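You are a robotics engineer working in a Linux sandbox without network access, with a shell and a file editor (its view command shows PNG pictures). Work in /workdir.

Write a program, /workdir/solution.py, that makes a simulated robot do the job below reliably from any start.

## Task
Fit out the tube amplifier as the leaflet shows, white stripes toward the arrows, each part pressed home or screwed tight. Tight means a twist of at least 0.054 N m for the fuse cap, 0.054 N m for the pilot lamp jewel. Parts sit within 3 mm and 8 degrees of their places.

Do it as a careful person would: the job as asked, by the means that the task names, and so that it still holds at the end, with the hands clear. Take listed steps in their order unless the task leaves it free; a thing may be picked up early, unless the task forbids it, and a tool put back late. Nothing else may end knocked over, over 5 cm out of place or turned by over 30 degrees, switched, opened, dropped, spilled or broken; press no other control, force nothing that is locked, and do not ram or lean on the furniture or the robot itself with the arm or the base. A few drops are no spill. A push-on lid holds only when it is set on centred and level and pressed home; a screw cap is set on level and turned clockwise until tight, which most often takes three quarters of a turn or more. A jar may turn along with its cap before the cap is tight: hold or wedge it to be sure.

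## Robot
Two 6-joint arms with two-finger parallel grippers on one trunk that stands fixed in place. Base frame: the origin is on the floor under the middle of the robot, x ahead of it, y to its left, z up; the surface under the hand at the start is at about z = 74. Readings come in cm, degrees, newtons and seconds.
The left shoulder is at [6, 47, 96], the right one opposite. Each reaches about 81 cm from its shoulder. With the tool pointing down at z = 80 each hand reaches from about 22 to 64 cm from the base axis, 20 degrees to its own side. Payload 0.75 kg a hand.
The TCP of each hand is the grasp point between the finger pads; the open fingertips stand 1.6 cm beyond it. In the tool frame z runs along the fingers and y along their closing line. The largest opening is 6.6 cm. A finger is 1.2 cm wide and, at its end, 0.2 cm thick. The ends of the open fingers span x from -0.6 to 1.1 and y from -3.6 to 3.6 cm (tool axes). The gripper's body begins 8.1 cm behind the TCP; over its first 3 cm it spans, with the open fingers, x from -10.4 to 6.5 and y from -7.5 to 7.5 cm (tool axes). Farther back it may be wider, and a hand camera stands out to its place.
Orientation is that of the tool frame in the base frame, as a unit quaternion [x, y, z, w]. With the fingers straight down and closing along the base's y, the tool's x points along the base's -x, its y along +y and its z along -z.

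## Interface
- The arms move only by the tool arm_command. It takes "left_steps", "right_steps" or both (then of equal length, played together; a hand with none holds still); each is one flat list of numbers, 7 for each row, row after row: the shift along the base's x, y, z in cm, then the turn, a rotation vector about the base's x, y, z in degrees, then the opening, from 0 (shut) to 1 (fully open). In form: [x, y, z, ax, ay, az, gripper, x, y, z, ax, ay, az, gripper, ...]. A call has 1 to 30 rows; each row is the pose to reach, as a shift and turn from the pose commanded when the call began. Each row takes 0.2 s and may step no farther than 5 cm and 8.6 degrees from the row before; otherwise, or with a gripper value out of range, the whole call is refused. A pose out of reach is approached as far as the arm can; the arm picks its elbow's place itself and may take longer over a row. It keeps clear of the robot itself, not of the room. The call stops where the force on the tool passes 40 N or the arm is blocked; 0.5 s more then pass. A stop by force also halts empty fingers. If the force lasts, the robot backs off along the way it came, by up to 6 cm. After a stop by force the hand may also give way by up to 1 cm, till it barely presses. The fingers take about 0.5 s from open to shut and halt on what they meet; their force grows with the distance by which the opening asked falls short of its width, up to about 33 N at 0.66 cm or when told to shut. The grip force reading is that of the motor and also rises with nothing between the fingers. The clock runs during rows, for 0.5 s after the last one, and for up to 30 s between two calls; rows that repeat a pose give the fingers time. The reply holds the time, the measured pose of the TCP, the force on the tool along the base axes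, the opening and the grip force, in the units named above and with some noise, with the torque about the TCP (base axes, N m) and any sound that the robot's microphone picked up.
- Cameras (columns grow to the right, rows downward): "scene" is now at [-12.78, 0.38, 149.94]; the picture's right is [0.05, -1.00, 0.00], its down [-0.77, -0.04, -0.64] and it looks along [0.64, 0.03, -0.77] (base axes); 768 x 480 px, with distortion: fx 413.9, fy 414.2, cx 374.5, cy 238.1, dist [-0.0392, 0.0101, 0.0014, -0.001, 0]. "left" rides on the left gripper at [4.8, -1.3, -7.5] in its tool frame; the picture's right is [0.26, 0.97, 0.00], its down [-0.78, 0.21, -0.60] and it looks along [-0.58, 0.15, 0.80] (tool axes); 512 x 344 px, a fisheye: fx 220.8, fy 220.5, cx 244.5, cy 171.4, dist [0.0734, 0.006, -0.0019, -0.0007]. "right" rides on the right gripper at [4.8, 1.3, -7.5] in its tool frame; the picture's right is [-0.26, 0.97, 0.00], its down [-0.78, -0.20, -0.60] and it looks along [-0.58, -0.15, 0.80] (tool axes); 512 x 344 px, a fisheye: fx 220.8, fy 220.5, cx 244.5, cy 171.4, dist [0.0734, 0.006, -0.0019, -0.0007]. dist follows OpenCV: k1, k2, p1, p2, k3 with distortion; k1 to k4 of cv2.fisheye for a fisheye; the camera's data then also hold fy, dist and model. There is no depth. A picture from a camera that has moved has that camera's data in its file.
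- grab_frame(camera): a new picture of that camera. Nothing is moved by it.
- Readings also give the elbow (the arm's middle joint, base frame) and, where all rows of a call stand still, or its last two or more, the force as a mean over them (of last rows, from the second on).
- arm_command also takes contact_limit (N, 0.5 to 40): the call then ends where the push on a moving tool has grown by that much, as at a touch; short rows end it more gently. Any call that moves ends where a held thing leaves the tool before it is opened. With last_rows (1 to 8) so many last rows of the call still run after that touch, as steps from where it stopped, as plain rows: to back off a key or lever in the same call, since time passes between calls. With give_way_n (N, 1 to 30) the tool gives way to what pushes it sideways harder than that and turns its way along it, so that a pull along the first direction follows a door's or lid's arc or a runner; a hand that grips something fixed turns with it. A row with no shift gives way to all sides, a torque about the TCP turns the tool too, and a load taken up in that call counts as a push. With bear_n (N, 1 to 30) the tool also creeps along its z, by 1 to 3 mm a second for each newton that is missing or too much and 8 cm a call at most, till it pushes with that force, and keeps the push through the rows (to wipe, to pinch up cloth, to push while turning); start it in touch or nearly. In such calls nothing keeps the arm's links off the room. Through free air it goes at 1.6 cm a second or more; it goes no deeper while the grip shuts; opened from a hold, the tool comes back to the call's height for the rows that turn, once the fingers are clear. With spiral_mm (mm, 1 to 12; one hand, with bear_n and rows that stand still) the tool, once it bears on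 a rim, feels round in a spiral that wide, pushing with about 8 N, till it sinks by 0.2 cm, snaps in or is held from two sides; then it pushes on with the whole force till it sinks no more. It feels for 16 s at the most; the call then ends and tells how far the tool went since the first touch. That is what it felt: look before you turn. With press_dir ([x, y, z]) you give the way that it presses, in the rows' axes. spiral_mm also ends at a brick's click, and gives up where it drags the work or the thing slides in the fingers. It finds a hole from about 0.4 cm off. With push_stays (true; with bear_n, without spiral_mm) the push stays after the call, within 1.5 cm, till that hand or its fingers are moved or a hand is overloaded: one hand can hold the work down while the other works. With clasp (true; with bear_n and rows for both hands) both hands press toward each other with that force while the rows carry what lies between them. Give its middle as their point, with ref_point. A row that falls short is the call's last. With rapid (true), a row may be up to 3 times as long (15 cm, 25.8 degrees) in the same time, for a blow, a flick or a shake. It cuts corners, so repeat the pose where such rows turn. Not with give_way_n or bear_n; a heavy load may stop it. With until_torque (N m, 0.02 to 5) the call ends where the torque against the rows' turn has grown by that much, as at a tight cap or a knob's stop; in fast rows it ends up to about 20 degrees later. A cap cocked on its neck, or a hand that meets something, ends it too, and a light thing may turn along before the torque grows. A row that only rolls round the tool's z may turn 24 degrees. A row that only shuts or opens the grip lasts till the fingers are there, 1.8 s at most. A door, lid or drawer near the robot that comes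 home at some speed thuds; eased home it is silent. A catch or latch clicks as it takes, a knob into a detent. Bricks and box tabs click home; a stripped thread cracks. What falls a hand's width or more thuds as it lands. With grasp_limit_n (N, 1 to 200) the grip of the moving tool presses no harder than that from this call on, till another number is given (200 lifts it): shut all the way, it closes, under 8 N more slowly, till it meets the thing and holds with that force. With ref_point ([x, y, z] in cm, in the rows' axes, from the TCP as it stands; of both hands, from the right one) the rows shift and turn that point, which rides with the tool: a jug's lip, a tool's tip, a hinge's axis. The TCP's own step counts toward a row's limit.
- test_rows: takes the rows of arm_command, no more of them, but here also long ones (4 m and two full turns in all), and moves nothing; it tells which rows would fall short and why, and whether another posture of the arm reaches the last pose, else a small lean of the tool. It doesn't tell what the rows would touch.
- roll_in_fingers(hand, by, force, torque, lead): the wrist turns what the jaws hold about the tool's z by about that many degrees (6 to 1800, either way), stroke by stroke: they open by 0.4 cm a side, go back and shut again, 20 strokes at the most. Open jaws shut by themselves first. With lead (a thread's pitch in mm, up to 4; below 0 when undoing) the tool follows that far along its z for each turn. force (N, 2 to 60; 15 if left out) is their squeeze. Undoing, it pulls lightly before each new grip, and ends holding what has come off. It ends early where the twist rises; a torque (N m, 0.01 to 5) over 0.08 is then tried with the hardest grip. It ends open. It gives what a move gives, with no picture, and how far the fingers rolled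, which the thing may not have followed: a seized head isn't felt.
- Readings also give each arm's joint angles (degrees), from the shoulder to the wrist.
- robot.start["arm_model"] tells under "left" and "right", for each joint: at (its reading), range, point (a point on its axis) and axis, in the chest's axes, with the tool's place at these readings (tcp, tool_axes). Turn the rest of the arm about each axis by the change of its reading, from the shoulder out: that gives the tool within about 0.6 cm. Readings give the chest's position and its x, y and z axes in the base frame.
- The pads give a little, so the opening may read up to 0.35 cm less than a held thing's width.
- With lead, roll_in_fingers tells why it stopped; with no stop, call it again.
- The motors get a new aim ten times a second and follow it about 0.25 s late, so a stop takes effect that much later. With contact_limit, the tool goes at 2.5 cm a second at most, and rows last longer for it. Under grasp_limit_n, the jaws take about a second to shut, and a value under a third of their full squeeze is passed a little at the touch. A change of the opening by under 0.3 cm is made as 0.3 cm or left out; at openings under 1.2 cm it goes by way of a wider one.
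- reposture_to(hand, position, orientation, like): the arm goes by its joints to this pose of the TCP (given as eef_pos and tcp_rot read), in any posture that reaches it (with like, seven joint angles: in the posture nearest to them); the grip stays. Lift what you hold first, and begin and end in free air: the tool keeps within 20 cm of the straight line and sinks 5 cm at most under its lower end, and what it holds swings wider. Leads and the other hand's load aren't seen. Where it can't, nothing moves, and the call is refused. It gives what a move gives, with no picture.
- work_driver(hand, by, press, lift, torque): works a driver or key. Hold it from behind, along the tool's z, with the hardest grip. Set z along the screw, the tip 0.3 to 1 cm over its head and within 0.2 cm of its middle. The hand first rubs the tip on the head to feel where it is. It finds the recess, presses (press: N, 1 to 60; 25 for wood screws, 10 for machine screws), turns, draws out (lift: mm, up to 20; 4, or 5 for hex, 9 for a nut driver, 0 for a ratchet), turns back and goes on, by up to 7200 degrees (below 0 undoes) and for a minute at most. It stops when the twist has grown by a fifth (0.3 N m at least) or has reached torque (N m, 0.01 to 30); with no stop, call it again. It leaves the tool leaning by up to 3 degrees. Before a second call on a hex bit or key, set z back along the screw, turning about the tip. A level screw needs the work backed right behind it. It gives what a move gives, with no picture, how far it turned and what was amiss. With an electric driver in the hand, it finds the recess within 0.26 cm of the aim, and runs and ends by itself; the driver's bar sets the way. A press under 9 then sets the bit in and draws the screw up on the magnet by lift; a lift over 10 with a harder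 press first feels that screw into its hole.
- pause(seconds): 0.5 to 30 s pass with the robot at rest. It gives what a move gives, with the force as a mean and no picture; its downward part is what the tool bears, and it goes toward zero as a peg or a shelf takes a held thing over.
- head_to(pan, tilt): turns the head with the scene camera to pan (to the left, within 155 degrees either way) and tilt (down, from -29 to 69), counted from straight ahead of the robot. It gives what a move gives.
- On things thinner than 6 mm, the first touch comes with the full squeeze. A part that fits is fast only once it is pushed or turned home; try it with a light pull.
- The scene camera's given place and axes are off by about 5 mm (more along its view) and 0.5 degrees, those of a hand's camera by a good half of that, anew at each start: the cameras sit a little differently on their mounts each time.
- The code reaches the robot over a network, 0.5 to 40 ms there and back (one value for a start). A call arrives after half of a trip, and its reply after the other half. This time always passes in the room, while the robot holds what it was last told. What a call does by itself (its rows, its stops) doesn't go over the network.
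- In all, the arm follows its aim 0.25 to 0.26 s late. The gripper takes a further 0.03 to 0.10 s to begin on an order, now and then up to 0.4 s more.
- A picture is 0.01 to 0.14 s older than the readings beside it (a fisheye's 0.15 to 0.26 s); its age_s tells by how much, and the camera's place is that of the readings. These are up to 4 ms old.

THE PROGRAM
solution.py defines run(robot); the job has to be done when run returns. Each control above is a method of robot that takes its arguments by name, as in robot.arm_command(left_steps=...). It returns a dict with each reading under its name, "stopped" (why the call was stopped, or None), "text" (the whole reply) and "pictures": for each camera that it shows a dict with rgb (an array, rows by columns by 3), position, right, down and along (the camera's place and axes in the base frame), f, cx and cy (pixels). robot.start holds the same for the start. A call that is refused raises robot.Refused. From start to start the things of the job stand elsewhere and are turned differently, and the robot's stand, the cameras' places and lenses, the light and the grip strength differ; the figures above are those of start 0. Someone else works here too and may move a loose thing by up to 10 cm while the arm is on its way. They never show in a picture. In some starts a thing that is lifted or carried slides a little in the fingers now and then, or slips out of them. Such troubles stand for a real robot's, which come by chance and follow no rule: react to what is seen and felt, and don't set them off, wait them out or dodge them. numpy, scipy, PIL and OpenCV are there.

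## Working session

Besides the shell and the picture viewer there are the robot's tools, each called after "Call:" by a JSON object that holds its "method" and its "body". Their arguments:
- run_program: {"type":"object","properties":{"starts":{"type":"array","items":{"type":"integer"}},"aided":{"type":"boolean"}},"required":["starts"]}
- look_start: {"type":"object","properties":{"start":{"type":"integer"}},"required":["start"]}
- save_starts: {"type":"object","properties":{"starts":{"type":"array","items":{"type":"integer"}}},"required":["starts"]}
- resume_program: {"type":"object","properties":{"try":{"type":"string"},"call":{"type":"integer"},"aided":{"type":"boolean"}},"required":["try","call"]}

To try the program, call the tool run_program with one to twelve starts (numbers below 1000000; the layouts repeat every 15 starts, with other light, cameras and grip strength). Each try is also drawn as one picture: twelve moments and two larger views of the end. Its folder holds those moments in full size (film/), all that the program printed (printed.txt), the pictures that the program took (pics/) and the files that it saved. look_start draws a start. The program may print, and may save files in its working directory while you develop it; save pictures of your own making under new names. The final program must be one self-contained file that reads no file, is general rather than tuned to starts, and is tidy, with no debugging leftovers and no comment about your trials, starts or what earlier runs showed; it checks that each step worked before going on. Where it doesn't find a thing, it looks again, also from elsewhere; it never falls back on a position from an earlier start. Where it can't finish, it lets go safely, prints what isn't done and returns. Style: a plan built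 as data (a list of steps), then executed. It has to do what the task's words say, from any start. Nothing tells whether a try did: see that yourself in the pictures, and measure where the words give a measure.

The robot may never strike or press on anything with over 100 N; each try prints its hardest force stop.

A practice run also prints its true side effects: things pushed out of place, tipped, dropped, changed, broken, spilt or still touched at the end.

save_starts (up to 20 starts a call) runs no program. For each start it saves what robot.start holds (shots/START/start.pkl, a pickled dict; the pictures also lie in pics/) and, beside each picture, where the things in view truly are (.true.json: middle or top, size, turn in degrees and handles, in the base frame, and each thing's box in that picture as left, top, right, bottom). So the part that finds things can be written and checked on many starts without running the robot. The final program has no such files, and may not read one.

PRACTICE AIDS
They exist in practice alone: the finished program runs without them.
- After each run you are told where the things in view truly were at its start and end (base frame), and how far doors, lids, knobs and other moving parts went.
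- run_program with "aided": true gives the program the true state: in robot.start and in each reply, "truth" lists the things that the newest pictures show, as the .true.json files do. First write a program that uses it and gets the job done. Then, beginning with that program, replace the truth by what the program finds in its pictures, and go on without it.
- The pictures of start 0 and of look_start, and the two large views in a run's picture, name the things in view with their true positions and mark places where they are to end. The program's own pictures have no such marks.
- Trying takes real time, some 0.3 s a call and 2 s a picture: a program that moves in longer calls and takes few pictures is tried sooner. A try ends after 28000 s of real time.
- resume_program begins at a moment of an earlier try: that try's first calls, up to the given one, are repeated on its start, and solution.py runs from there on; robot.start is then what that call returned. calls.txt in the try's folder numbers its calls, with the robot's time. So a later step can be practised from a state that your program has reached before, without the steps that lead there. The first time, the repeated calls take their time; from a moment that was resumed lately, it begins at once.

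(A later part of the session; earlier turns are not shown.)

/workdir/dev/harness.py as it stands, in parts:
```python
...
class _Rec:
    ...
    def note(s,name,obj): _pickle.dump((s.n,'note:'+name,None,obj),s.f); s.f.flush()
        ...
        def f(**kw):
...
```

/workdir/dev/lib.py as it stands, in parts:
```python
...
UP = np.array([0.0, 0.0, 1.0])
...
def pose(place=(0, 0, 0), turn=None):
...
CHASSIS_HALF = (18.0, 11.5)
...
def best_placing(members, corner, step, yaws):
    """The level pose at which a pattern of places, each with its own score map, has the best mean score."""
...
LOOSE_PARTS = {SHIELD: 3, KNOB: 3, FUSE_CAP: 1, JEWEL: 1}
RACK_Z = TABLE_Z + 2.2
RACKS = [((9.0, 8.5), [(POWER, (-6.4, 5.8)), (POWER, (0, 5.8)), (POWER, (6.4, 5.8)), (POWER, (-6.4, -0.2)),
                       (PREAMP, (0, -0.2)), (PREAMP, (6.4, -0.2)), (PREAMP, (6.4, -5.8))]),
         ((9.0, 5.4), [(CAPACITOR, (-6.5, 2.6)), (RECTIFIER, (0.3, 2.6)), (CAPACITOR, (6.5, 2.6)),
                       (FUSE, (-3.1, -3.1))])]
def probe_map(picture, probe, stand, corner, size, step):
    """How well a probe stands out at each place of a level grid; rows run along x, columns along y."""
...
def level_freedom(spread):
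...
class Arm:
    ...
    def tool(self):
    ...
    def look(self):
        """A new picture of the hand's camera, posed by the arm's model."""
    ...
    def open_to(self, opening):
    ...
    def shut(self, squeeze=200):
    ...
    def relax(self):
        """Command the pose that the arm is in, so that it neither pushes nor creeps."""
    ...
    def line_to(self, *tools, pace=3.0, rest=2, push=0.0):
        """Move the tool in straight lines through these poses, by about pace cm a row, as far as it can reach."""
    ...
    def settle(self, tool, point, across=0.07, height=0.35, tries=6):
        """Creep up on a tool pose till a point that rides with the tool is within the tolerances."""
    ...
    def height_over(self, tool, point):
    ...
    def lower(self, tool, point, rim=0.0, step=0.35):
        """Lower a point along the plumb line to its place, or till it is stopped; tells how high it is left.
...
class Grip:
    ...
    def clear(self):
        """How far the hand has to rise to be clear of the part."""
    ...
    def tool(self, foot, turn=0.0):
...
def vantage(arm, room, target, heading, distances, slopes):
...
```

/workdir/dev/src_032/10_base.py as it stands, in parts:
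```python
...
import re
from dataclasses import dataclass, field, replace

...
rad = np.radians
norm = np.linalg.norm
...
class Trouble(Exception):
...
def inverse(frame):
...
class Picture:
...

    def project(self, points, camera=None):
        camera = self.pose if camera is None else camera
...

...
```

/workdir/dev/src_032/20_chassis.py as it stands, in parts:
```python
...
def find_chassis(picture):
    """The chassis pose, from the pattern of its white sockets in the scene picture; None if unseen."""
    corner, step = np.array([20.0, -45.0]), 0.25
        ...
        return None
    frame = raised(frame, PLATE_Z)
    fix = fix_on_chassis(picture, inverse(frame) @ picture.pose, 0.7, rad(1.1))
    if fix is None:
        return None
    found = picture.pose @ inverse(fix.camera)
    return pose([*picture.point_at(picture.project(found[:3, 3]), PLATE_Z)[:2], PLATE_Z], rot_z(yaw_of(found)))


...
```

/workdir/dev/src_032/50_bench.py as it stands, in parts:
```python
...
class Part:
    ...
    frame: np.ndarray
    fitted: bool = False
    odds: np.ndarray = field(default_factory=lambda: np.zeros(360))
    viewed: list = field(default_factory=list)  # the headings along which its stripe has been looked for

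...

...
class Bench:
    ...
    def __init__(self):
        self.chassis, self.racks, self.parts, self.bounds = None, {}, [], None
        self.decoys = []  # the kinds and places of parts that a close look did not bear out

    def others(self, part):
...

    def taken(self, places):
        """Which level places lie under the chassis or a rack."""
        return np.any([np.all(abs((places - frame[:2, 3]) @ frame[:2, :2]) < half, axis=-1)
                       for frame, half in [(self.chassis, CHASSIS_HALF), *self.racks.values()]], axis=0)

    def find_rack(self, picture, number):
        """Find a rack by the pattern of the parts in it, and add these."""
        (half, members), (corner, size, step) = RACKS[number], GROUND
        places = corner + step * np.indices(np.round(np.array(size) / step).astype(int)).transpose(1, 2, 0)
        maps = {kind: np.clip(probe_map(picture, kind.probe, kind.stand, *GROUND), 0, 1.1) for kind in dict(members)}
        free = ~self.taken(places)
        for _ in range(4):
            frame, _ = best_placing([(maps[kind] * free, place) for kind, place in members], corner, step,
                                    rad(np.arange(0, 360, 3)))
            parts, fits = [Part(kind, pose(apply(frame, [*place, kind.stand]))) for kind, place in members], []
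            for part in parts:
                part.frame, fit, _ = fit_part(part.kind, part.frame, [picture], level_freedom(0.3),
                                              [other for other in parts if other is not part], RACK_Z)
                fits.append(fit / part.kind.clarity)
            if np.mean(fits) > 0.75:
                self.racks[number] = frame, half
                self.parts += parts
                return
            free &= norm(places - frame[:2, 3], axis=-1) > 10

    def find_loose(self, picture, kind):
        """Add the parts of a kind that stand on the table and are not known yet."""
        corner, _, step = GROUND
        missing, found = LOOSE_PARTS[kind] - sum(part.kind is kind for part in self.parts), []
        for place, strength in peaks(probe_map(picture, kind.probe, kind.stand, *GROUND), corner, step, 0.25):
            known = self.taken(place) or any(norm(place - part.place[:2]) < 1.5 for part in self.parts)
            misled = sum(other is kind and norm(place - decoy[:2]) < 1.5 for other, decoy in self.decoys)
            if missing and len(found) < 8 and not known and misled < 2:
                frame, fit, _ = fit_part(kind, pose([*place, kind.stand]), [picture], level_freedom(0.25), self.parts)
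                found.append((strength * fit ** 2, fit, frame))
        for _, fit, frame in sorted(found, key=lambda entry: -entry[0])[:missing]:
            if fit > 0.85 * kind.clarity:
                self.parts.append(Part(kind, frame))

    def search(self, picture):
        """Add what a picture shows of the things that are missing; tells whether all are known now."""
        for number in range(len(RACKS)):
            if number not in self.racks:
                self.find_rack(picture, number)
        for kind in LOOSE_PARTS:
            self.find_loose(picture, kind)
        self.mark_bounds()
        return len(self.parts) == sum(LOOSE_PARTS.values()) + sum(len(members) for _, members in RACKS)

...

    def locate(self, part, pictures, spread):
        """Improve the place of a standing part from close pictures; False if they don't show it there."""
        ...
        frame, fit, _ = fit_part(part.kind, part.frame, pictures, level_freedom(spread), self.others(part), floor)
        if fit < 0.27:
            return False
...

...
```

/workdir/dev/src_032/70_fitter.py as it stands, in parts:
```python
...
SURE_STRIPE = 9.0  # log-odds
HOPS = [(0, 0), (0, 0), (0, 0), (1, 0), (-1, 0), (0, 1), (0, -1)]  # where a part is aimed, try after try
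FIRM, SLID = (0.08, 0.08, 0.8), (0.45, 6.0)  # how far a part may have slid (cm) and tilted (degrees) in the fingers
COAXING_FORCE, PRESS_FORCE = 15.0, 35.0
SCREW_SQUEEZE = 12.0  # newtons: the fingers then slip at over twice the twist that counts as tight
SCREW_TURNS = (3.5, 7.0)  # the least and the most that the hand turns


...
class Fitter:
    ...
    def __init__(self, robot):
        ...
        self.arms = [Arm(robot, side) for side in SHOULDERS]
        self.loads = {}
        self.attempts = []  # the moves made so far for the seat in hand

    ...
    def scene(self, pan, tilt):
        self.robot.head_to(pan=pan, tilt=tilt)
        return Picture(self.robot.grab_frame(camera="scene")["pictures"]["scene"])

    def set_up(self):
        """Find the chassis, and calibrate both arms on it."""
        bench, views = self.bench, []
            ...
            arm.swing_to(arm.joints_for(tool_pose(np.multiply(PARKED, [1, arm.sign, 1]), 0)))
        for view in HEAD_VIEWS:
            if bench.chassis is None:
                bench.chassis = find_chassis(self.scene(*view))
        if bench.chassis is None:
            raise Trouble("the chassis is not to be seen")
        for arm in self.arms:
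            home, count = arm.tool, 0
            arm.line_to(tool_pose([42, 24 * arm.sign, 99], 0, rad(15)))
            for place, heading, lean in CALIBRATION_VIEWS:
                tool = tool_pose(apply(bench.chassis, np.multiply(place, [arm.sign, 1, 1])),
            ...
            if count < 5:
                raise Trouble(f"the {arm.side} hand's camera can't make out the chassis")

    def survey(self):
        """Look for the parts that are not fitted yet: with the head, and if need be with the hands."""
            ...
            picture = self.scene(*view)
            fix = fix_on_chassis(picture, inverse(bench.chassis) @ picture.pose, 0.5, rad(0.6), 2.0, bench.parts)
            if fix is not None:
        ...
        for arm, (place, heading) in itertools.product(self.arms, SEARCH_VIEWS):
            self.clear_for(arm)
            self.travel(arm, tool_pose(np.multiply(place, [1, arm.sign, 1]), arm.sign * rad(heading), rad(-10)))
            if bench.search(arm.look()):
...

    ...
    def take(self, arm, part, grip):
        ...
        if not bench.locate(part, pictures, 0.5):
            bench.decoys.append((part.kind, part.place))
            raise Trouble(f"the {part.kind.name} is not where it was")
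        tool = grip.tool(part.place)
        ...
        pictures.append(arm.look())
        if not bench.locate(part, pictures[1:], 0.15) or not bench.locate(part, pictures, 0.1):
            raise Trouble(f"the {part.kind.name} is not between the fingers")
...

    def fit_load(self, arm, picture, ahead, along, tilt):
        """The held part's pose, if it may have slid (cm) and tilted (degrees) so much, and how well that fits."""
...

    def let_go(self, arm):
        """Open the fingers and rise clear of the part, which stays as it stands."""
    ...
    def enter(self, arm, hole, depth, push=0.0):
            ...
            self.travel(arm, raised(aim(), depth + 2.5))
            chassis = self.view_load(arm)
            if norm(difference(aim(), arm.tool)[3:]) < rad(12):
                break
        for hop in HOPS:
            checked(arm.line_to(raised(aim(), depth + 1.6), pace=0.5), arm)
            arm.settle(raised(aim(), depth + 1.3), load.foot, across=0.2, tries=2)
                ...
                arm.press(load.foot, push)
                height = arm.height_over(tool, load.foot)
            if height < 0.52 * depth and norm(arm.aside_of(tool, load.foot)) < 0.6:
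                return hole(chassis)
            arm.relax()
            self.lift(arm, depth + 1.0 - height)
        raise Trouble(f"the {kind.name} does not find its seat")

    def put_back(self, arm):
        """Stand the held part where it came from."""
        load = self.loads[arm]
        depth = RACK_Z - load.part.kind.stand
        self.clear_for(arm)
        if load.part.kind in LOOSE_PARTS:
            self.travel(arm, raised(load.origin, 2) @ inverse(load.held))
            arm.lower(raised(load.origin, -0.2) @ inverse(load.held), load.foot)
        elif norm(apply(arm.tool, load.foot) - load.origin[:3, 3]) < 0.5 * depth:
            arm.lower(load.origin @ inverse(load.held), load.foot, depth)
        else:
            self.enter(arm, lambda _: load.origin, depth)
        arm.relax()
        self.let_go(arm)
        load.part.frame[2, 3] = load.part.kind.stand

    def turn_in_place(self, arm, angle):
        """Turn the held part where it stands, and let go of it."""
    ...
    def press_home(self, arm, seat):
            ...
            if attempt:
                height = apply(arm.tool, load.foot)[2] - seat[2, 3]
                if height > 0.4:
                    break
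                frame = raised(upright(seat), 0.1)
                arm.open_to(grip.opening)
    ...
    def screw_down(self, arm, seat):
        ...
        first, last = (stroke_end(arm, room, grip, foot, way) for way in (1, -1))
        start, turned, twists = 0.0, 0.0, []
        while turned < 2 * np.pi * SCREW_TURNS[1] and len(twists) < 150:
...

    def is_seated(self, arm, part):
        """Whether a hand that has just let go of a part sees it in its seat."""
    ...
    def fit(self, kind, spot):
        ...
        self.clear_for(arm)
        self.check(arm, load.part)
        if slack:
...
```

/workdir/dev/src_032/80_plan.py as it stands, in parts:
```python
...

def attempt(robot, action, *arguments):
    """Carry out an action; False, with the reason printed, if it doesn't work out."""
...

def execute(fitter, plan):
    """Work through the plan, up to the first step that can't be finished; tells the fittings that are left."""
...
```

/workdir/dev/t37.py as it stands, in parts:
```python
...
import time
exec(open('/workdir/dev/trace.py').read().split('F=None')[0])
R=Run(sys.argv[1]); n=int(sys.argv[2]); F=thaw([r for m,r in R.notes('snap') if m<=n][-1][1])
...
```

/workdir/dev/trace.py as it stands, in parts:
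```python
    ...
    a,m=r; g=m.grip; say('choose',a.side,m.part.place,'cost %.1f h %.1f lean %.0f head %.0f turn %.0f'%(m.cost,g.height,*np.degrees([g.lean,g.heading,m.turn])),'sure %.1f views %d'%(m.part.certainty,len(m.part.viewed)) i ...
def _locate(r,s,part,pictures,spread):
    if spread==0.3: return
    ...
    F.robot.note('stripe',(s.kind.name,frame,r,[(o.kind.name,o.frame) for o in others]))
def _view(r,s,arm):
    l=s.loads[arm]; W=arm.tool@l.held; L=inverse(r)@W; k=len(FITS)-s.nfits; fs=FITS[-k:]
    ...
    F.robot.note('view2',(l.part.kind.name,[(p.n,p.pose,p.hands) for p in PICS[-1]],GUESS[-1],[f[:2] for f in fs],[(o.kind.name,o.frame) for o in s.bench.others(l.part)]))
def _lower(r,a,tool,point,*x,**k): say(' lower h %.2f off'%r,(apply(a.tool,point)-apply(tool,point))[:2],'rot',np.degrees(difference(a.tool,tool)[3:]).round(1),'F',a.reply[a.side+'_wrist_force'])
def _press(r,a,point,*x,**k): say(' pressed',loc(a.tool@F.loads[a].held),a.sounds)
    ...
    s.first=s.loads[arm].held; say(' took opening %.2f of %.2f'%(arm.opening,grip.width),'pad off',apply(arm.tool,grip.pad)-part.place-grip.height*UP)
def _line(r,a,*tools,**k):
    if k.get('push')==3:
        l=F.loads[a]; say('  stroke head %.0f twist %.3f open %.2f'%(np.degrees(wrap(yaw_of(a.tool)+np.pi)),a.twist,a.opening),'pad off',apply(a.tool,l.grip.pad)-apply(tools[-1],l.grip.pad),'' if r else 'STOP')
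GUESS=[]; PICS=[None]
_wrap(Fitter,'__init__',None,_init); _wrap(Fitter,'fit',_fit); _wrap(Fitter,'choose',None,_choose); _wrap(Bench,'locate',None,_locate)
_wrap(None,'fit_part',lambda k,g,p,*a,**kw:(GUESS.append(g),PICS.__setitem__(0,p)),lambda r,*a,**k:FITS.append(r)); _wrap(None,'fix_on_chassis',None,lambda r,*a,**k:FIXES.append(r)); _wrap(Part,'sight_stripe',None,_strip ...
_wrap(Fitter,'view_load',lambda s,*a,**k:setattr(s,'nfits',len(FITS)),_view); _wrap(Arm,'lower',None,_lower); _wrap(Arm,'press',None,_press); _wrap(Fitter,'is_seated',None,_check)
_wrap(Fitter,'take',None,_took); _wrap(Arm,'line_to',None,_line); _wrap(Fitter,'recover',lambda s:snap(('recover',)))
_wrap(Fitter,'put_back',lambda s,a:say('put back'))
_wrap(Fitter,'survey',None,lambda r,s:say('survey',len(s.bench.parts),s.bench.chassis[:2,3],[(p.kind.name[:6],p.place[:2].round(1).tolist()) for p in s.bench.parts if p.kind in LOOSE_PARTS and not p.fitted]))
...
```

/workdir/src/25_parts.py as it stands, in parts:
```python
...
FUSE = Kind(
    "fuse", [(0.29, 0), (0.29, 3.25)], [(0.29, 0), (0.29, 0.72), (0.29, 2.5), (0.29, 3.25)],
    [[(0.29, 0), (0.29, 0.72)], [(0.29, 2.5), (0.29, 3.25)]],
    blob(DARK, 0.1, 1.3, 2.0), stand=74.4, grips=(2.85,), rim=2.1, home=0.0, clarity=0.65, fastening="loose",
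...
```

```bash
cd /workdir; python3 - <<'E'
def sub(p,a,b):
    s=open(p).read(); assert s.count(a)==1,(p,a,s.count(a)); open(p,'w').write(s.replace(a,b))
# fuse shape
sub('src/25_parts.py','''    "fuse", [(0.29, 0), (0.29, 3.25)], [(0.29, 0), (0.29, 0.72), (0.29, 2.5), (0.29, 3.25)],
    [[(0.29, 0), (0.29, 0.72)], [(0.29, 2.5), (0.29, 3.25)]],''','''    "fuse", [(0.3, 0), (0.3, 3.2)], [(0.3, 0), (0.3, 0.6), (0.3, 2.6), (0.3, 3.2)],
    [[(0.3, 0), (0.3, 0.6)], [(0.3, 2.6), (0.3, 3.2)]],''')
# scene calibration
sub('src/20_chassis.py','''    """The chassis pose, from the pattern of its white sockets in the scene picture; None if unseen."""''','''    """The fix of a scene picture on the chassis, found by the pattern of its white sockets; None if unseen."""''')
sub('src/20_chassis.py','''    frame = raised(frame, PLATE_Z)
    fix = fix_on_chassis(picture, inverse(frame) @ picture.pose, 0.7, rad(1.1))
    if fix is None:
        return None
    found = picture.pose @ inverse(fix.camera)
''','''    return fix_on_chassis(picture, inverse(raised(frame, PLATE_Z)) @ picture.pose, 0.7, rad(1.1))


def level_chassis(picture, fix):
    """The chassis pose that a picture's fix gives, as it stands level on the table."""
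    found = picture.pose @ inverse(fix.camera)
''')
F='src/70_fitter.py'
sub(F,'''        self.loads = {}
''','''        self.head_error = np.eye(4)  # how the scene camera sits otherwise than it is said to
        self.loads = {}
''')
sub(F,'''        return Picture(self.robot.grab_frame(camera="scene")["pictures"]["scene"])
''','''        picture = Picture(self.robot.grab_frame(camera="scene")["pictures"]["scene"])
        picture.pose = picture.pose @ self.head_error
        return picture
''')
sub(F,'''        """Find the chassis, and calibrate both arms on it."""''','''        """Find the chassis, and calibrate the arms and the scene camera on it."""''')
sub(F,'''        for view in HEAD_VIEWS:
            if bench.chassis is None:
                bench.chassis = find_chassis(self.scene(*view))
        if bench.chassis is None:
            raise Trouble("the chassis is not to be seen")
''','''        for view in HEAD_VIEWS:
            scene = self.scene(*view)
            scene_fix = find_chassis(scene)
            if scene_fix is not None:
                break
        else:
            raise Trouble("the chassis is not to be seen")
        bench.chassis = level_chassis(scene, scene_fix)
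''')
sub(F,'''                raise Trouble(f"the {arm.side} hand's camera can't make out the chassis")
''','''                raise Trouble(f"the {arm.side} hand's camera can't make out the chassis")
        self.head_error = inverse(scene.pose) @ bench.chassis @ scene_fix.camera
''')
sub(F,"0.5, rad(0.6), 2.0, bench.parts)","0.3, rad(0.4), others=bench.parts)")
# locate thresholds
sub('src/50_bench.py','''    def locate(self, part, pictures, spread):''','''    def locate(self, part, pictures, spread, least=0.36):''')
sub('src/50_bench.py',"if fit < 0.27:","if fit < least:")
sub(F,"not bench.locate(part, pictures[1:], 0.15) or not bench.locate(part, pictures, 0.1):","not (bench.locate(part, pictures[1:], 0.15, 0.28) and bench.locate(part, pictures, 0.1, 0.28)):")
# in-hand view
s=open(F).read()
a=s.index("    def fit_load("); b=s.index("    def let_go(")
s=s[:a]+'''    def fit_load(self, arm, pictures):
        """The held part's pose and how well it fits the pictures, and whether it has slid in the fingers."""
        load, across = self.loads[arm], arm.tool[:3, 1]
        kind, guess = load.part.kind, arm.tool @ load.taken
        axis = guess[:3, 2]
        onward, pivot = np.cross(across, axis), -load.grip.height * axis
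        views = [picture.carried_to(arm.tool) for picture in pictures]
        if kind is FUSE:
            for view in views:
                view.hands = []  # the rough outline of the fingers would cover its upper cap

        def fit(ahead, along, tilt):
            freedom = ([np.r_[shift, 0, 0, 0] for shift in (0.1 * across, ahead * onward, along * axis)]
                       + [np.r_[np.cross(turn, pivot), turn] for turn in (rad(tilt) * across, rad(0.7) * onward)])
            return fit_part(kind, guess, views, freedom, self.bench.others(load.part))[:2]

        firm, slid = fit(*FIRM), fit(min(0.25, kind.radius / 3), *SLID)
        return (*slid, True) if slid[1] > firm[1] + 0.06 else (*firm, False)

    def view_load(self, arm, for_stripe=False):
        """See how the part lies in the hand. Tells where the chassis is seen."""
        load, pictures = self.loads[arm], [arm.look()]
        frame, score, slid = self.fit_load(arm, pictures)
        while (slid or score < 0.3) and len(pictures) < 3:  # only what stays the same against a new background counts
            self.lift(arm, 0.6)
            pictures.append(arm.look())
            frame, score, slid = self.fit_load(arm, pictures)
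        if score < 0.22:
            raise Trouble(f"the {load.part.kind.name} is not to be seen in the hand")
        load.held = inverse(arm.tool) @ frame
        if for_stripe and load.part.kind.stripe:
            turn = load.part.sight_stripe(frame, pictures[-1], self.bench.others(load.part))
            load.taken, load.held, load.origin = load.taken @ turn, load.held @ turn, load.origin @ turn
        return self.bench.chassis_in(pictures[-1])

'''+s[b:]
open(F,'w').write(s)
sub('src/10_base.py','''    def project(self, points, camera=None):''','''    def carried_to(self, tool):
        """This picture of a hand's camera, posed as if the hand had taken it with the tool there."""
        picture = copy(self)
        picture.pose, picture.hands = tool @ inverse(self.tool) @ self.pose, [(tool, self.opening)]
        return picture

    def project(self, points, camera=None):''')
sub('src/10_base.py',"from dataclasses import","from copy import copy\nfrom dataclasses import")
sub(F,'''            chassis = self.view_load(arm)
            if norm(difference(aim(), arm.tool)[3:]) < rad(12):''','''            chassis = self.view_load(arm, for_stripe=True)
            if norm(difference(aim(), arm.tool)[3:]) < rad(12):''')
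# hops
sub(F,"HOPS = [(0, 0), (0, 0), (0, 0), (1, 0), (-1, 0), (0, 1), (0, -1)]  # where a part is aimed, try after try",
"HOPS = 2 * [(0, 0), (0, 0), (-1, 0), (0, 0), (1, 0), (0, 1), (0, -1)]  # where a part is aimed, try after try")
sub(F,'''        for hop in HOPS:
            checked(''','''        pushes = 0
        for hop in HOPS:
            checked(''')
sub(F,'''                height = arm.height_over(tool, load.foot)
            if height < 0.52''','''                height, pushes = arm.height_over(tool, load.foot), pushes + 1
            if height < 0.52''')
sub(F,'''            self.lift(arm, depth + 1.0 - height)
''','''            self.lift(arm, depth + 1.0 - height)
            if pushes > 3:
                break
''')
# re-grip only when it is really in
sub(F,'''                height = apply(arm.tool, load.foot)[2] - seat[2, 3]
                if height > 0.4:
                    break
''','''                offs = [(arm.tool @ held)[:3, 3] - seat[:3, 3] for held in (load.held, load.taken)]
                if not (norm(offs[0][:2]) < 0.3 and all(-0.2 < off[2] < 0.4 for off in offs)):
                    break
''')
# screwing
s=open(F).read()
a=s.index("        start, turned, twists = 0.0, 0.0, []"); b=s.index("    def is_seated(")
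s=s[:a]+'''        start, turns, felt = 0.0, 0.0, np.zeros((0, 2))
        for _ in range(150):
            arm.shut(np.interp(turns, SCREW_TURNS, SCREW_SQUEEZE))
            on_part, reached = abs(arm.opening - grip.width) < 0.3, start
            for reached in np.arange(start, last - 0.01, -FEELING_STEP)[1:] if on_part else []:
                before = arm.tool
                arm.line_to(grip.tool(foot, reached), push=3)
                turns += wrap(yaw_of(before) - yaw_of(arm.tool)) / (2 * np.pi)
                felt = np.vstack([felt, (turns, arm.twist)])
            arm.relax()
            if turns > SCREW_TURNS[0]:
                free, late = felt[felt[:, 0] < 1.2, 1], felt[felt[:, 0] > turns - 0.7, 1]
                if late.mean() - free.mean() > TIGHT:
                    return True
            if turns > SCREW_TURNS[1]:
                break
            arm.open_to(grip.opening)
            start = first - np.random.default_rng(len(felt)).uniform(0, (first - last) % FEELING_STEP)
            arm.line_to(*[grip.tool(foot, turn) for turn in np.linspace(reached, start, 12)])
            arm.settle(grip.tool(foot, start), grip.pad, across=0.1, height=0.12, tries=4)
        return False

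'''+s[b:]
open(F,'w').write(s)
sub(F,'''SCREW_SQUEEZE = 12.0  # newtons: the fingers then slip at over twice the twist that counts as tight
SCREW_TURNS = (3.5, 7.0)  # the least and the most that the hand turns
''','''TIGHT = 0.06  # N m: by so much the twist has to grow
SCREW_TURNS = (3.0, 7.0)  # the least and the most that the hand turns,
SCREW_SQUEEZE = (12.0, 22.0)  # and how hard it grips by then; the fingers slip at about 0.01 N m for each newton
FEELING_STEP = rad(17)  # the twist is read this often, as it rises and falls with the facets of a cap
''')
sub(F,'''        self.clear_for(arm)
        self.check(arm, load.part)''','''        self.check(arm, load.part)''')
E
grep -n "def check" -A10 src/70_fitter.py
```

```text
34:def checked(moved, arm):
35-    if not moved:
36-        raise Trouble(f"the {arm.side} arm was stopped: {arm.reply['stopped']}")
37-
38-
39-def upright(frame):
40-    return pose(frame[:3, 3], rot_z(yaw_of(frame)))
41-
42-
43-class Fitter:
44-    """The robot at the bench."""
--
358:    def check(self, arm, part):
359-        """See that a part sits in its seat; if the first look leaves doubt, look again from higher up."""
360-        for _ in range(3):
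361-            if self.is_seated(arm, part):
362-                return
363-            self.lift(arm, 1.5)
364-        self.bench.parts.remove(part)
365-        raise Trouble(f"the {part.kind.name} is not to be seen in its seat")
366-
367-    # ------------------------------------------------------------ one part from start to end
368-
```

```bash
cd /workdir; python3 - <<'E'
def sub(p,a,b):
    s=open(p).read(); assert s.count(a)==1,(p,a,s.count(a)); open(p,'w').write(s.replace(a,b))
F='src/70_fitter.py'
s=open(F).read()
a=s.index("        start, turns, felt = 0.0, 0.0, np.zeros((0, 2))"); b=s.index("    def is_seated(")
s=s[:a]+'''        start, turns, felt = 0.0, 0.0, np.zeros((0, 2))
        for stroke in range(150):
            arm.shut(np.interp(turns, SCREW_TURNS, SCREW_SQUEEZE))
            on_part, reached = abs(arm.opening - grip.width) < 0.3, start
            stops = np.linspace(start, last, int((start - last) / FEELING_STEP) + 2 + stroke % 2)[1:]
            for reached in stops if on_part else []:
                before = arm.tool
                arm.line_to(grip.tool(foot, reached), push=3)
                turns += wrap(yaw_of(before) - yaw_of(arm.tool)) / (2 * np.pi)
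                felt = np.vstack([felt, (turns, arm.twist)])
            arm.relax()
            if turns > SCREW_TURNS[0]:
                free, late = felt[felt[:, 0] < 1.2, 1], felt[felt[:, 0] > turns - 0.7, 1]
                if late.mean() - free.mean() > TIGHT:
                    return True
            if turns > SCREW_TURNS[1]:
                break
            arm.open_to(grip.opening)
            arm.line_to(*[grip.tool(foot, turn) for turn in np.arange(first, reached - 0.01, -rad(6))[::-1]])
            arm.settle(grip.tool(foot, first), grip.pad, across=0.1, height=0.12, tries=4)
            start = first
        return False

'''+s[b:]
a=s.index("    def check(self, arm, part):"); b=s.index("    # ------------------------------------------------------------ one part from")
s=s[:a]+'''    def check(self, arm, part):
        """See that a part sits in its seat; if the first look leaves doubt, look again from elsewhere."""
        if self.is_seated(arm, part):
            return
        for heading in rad([-45, 0, -90, 45]) * arm.sign:
            tool = vantage(arm, self.bench.room(), part.place + part.kind.height * UP, heading, (12, 15), (62, 52, 72))
            if tool is not None:
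                self.clear_for(arm)
                self.travel(arm, tool)
                if self.is_seated(arm, part):
                    return
        self.bench.parts.remove(part)
        raise Trouble(f"the {part.kind.name} is not to be seen in its seat")

'''+s[b:]
open(F,'w').write(s)
sub(F,"FEELING_STEP = rad(17)","FEELING_STEP = rad(21)")
sub(F,"            bench.decoys.append((part.kind, part.place))\n","            bench.doubt(part)\n")
B='src/50_bench.py'
sub(B,"""    fitted: bool = False
""","""    rack: int = None  # the number of the rack that it comes from
    fitted: bool = False
""")
sub(B,"""        self.decoys = []  # the kinds and places of parts that a close look did not bear out
""","""        self.unplaced = set(range(len(RACKS)))  # the racks that have to be looked for
        self.decoys = []  # the kinds and places of parts that a close look did not bear out
""")
s=open(B).read()
a=s.index("    def taken(self, places):"); b=s.index("    def find_loose(")
s=s[:a]+'''    def taken(self, places):
        """Which level places lie under the chassis or a rack."""
        racks = [rack for number, rack in self.racks.items() if number not in self.unplaced]
        return np.any([np.all(abs((places - frame[:2, 3]) @ frame[:2, :2]) < half, axis=-1)
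                       for frame, half in [(self.chassis, CHASSIS_HALF), *racks]], axis=0)

    def doubt(self, part):
        """Note that a part is not where it was thought to be."""
        self.decoys.append((part.kind, part.place))
        if part.rack is not None:
            self.unplaced.add(part.rack)

    def find_rack(self, picture, number):
        """Find a rack by the pattern of the parts that are still in it, and place these."""
        (half, members), (corner, size, step) = RACKS[number], GROUND
        former = [part for part in self.parts if part.rack == number and not part.fitted]
        if former:
            members = [(part.kind, apply(inverse(self.racks[number][0]), part.place)[:2]) for part in former]
        places = corner + step * np.indices(np.round(np.array(size) / step).astype(int)).transpose(1, 2, 0)
        maps = {kind: np.clip(probe_map(picture, kind.probe, kind.stand, *GROUND), 0, 1.1) for kind in dict(members)}
        free = ~self.taken(places)
        if former:
            free &= norm(places - self.racks[number][0][:2, 3], axis=-1) < 24
        for _ in range(4):
            frame, _ = best_placing([(maps[kind] * free, place) for kind, place in members], corner, step,
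                                    rad(np.arange(0, 360, 3)))
            parts = [Part(kind, pose(apply(frame, [*place, kind.stand])), number) for kind, place in members]
            fits = []
            for part in parts:
                part.frame, fit, _ = fit_part(part.kind, part.frame, [picture], level_freedom(0.3),
                                              [other for other in parts if other is not part], RACK_Z)
                fits.append(fit / part.kind.clarity)
            if np.mean(fits) > 0.75:
                self.racks[number] = frame, half
                self.unplaced.remove(number)
                self.parts = [part for part in self.parts if part not in former] + parts
                return
            free &= norm(places - frame[:2, 3], axis=-1) > 10

'''+s[b:]
open(B,'w').write(s)
sub(B,"""        for number in range(len(RACKS)):
            if number not in self.racks:
                self.find_rack(picture, number)
""","""        for number in sorted(self.unplaced):
            self.find_rack(picture, number)
""")
sub(B,"""        return len(self.parts) == sum(LOOSE_PARTS.values()) + sum(len(members) for _, members in RACKS)""",
"""        return not self.unplaced and sum(part.rack is None for part in self.parts) == sum(LOOSE_PARTS.values())""")
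T='dev/trace.py'
s=open(T).read()
a=s.index("def _view("); b=s.index("def _lower(")
s=s[:a]+'''def _view(r,s,arm,**kw):
    l=s.loads[arm]; W=arm.tool@l.held; L=inverse(r)@W; fs=FITS[s.nfits:]
    say(' view fits',' '.join('%.2f'%f[1] for f in fs),'own'*(len(fs)>2),'moved',W[:3,3]-apply(arm.tool,s.first[:3,3]),'marks',FIXES[-1] and FIXES[-1].marks,'at',loc(W,r),truth_local(l.part.kind,L[:3,3]))
    F.robot.note('view',(l.part.kind.name,W,arm.tool@l.taken,r,FITS[-2][:2],FITS[-1][:2]))
'''+s[b:]
a=s.index("def _line("); b=s.index("GUESS=[]")
s=s[:a]+'''TW=[]
def _line(r,a,*tools,**k):
    if k.get('push')==3:
        l=F.loads[a]; TW.append((a.twist,a.opening,apply(a.tool,l.grip.pad)-apply(tools[-1],l.grip.pad),r))
def _relax(a):
    if TW:
        say('  stroke head %.0f twist %.3f'%(np.degrees(wrap(yaw_of(a.tool)+np.pi)),np.mean([t[0] for t in TW])),[int(t[0]*1000) for t in TW],'open',TW[-1][1],'pad off',TW[-1][2],'' if all(t[3] for t in TW) else 'STOP'); TW.clear()
_wrap(Arm,'relax',_relax)
'''+s[b:]
s=s.replace("def _locate(r,s,part,pictures,spread):","def _locate(r,s,part,pictures,spread,*a):")
open(T,'w').write(s)
E
cat dev/t7.py; ./build.sh dev/trace.py dev/go_on.py; sed -n '/def fit(self/,$p' src/70_fitter.py
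```

```text
from t5 import *
import pickle,sys
B=pickle.load(open('/workdir/dev/benches.pkl','rb'))
for r,(b,arms) in B.items():
    t0=time.time(); out=[]
    for kind,spot in [f for st in PLAN for f in st]:
        seat=b.chassis@pose([*spot[:2],kind.home]); ps=b.waiting(kind); a=arms['left' if ps[0].place[1]>5 else 'right']
        S=grip_costs(a,b.room(),kind,raised(seat,kind.short)[:3,3]); P={p:grip_costs(a,b.room(p),kind,p.place) for p in ps}; txt=''
        if kind.fastening=='screw': S=with_strokes(S)
        for k in range(4):
            m=min((plan_move(p,P[p],S,seat) for p in ps),key=lambda m:m.cost)
            if not m.in_place or m.cost==np.inf: break
            m.part.frame=m.part.frame@pose(turn=rot_z(m.turn)); txt+='T%d '%np.degrees(m.turn)
        if kind.fastening=='screw':
            g=Grip(kind,m.grip.height,m.grip.lean,m.grip.heading+m.turn); txt+='[%d..%d]'%tuple(np.degrees(wrap(g.heading+stroke_end(a,b.room(m.part),g,seat[:3,3]+.09*UP,w))) for w in(1,-1))
        if m.cost>2 or txt: out.append('%s:%s%.1f/l%d'%(kind.name[:2]+kind.name[-1],txt,m.cost,round(np.degrees(m.grip.lean))))
        m.part.frame=seat; m.part.fitted=True
    print(int(r[-2:])%15,'%.0fs'%(time.time()-t0),' '.join(out),flush=True)
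    def fit(self, kind, spot):
        """Fit a part of a kind at a spot of the chassis."""
        chassis = self.bench.chassis
        arm, yaw = self.fetch(kind, chassis @ pose([*spot[:2], kind.home]))
        load, seat = self.loads[arm], pose([*spot[:2], kind.home], rot_z(yaw - yaw_of(chassis)))
        arm.sounds.clear()
        try:
            seen = self.enter(arm, lambda chassis: chassis @ raised(seat, kind.short),
                              kind.rim - kind.home - kind.short, COAXING_FORCE * (kind.fastening == "snap"))
        except Trouble:
            load.part.doubt_stripe()
            raise
        if kind.fastening == "snap":
            self.press_home(arm, seen)
        slack = kind.fastening == "screw" and not self.screw_down(arm, seen)
        self.let_go(arm)
        load.part.frame, load.part.fitted = chassis @ seat, True
        self.check(arm, load.part)
        if slack:
            raise Trouble(f"the {kind.name} does not get tight")
        self.attempts.clear()

    def free_hands(self):
        """Put back what the hands hold, and open them."""
        for arm in self.arms:
            if arm.grip == 0:
                arm.relax()
            if arm in self.loads and arm.opening > 0.5 * self.loads[arm].grip.width:
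                self.lift(arm, 2)
                self.put_back(arm)
            elif arm.grip == 0:
                self.loads.pop(arm, None)
                arm.open_to(arm.opening + 1.2)

    def recover(self):
        self.free_hands()
        self.survey()
```

```bash
cd /workdir; python3 - <<'E'
F='src/70_fitter.py'
s=open(F).read()
a=s.index("    def put_back(self, arm):"); b=s.index("    def turn_in_place(")
s=s[:a]+'''    def put_back(self, arm):
        """Stand the held part where it came from: in its hole in the rack, or on the table."""
        load = self.loads[arm]
        depth = 0.0 if load.part.rack is None else RACK_Z - load.part.kind.stand
        self.clear_for(arm)
        if norm(apply(arm.tool, load.foot) - load.origin[:3, 3]) < 0.5 * depth:
            arm.lower(load.origin @ inverse(load.held), load.foot, depth)
        elif not (depth and attempt(self.robot, self.enter, arm, lambda _: load.origin, depth)):
            tool = load.origin @ inverse(load.taken if depth else load.held)
            self.travel(arm, raised(tool, depth + 2))
            arm.lower(raised(tool, -0.2), load.foot)
        arm.relax()
        self.let_go(arm)
        load.part.frame[2, 3] = load.part.kind.stand

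'''+s[b:]
P='src/80_plan.py'; t=open(P).read()
a=t.index("def attempt("); b=t.index("def execute(")
att=t[a:b]; open(P,'w').write(t[:a]+t[b:])
s=s.replace("def checked(moved, arm):",att+"def checked(moved, arm):")
open(F,'w').write(s)
E
./build.sh dev/trace.py dev/go_on.py
```

```text
(no output)
```

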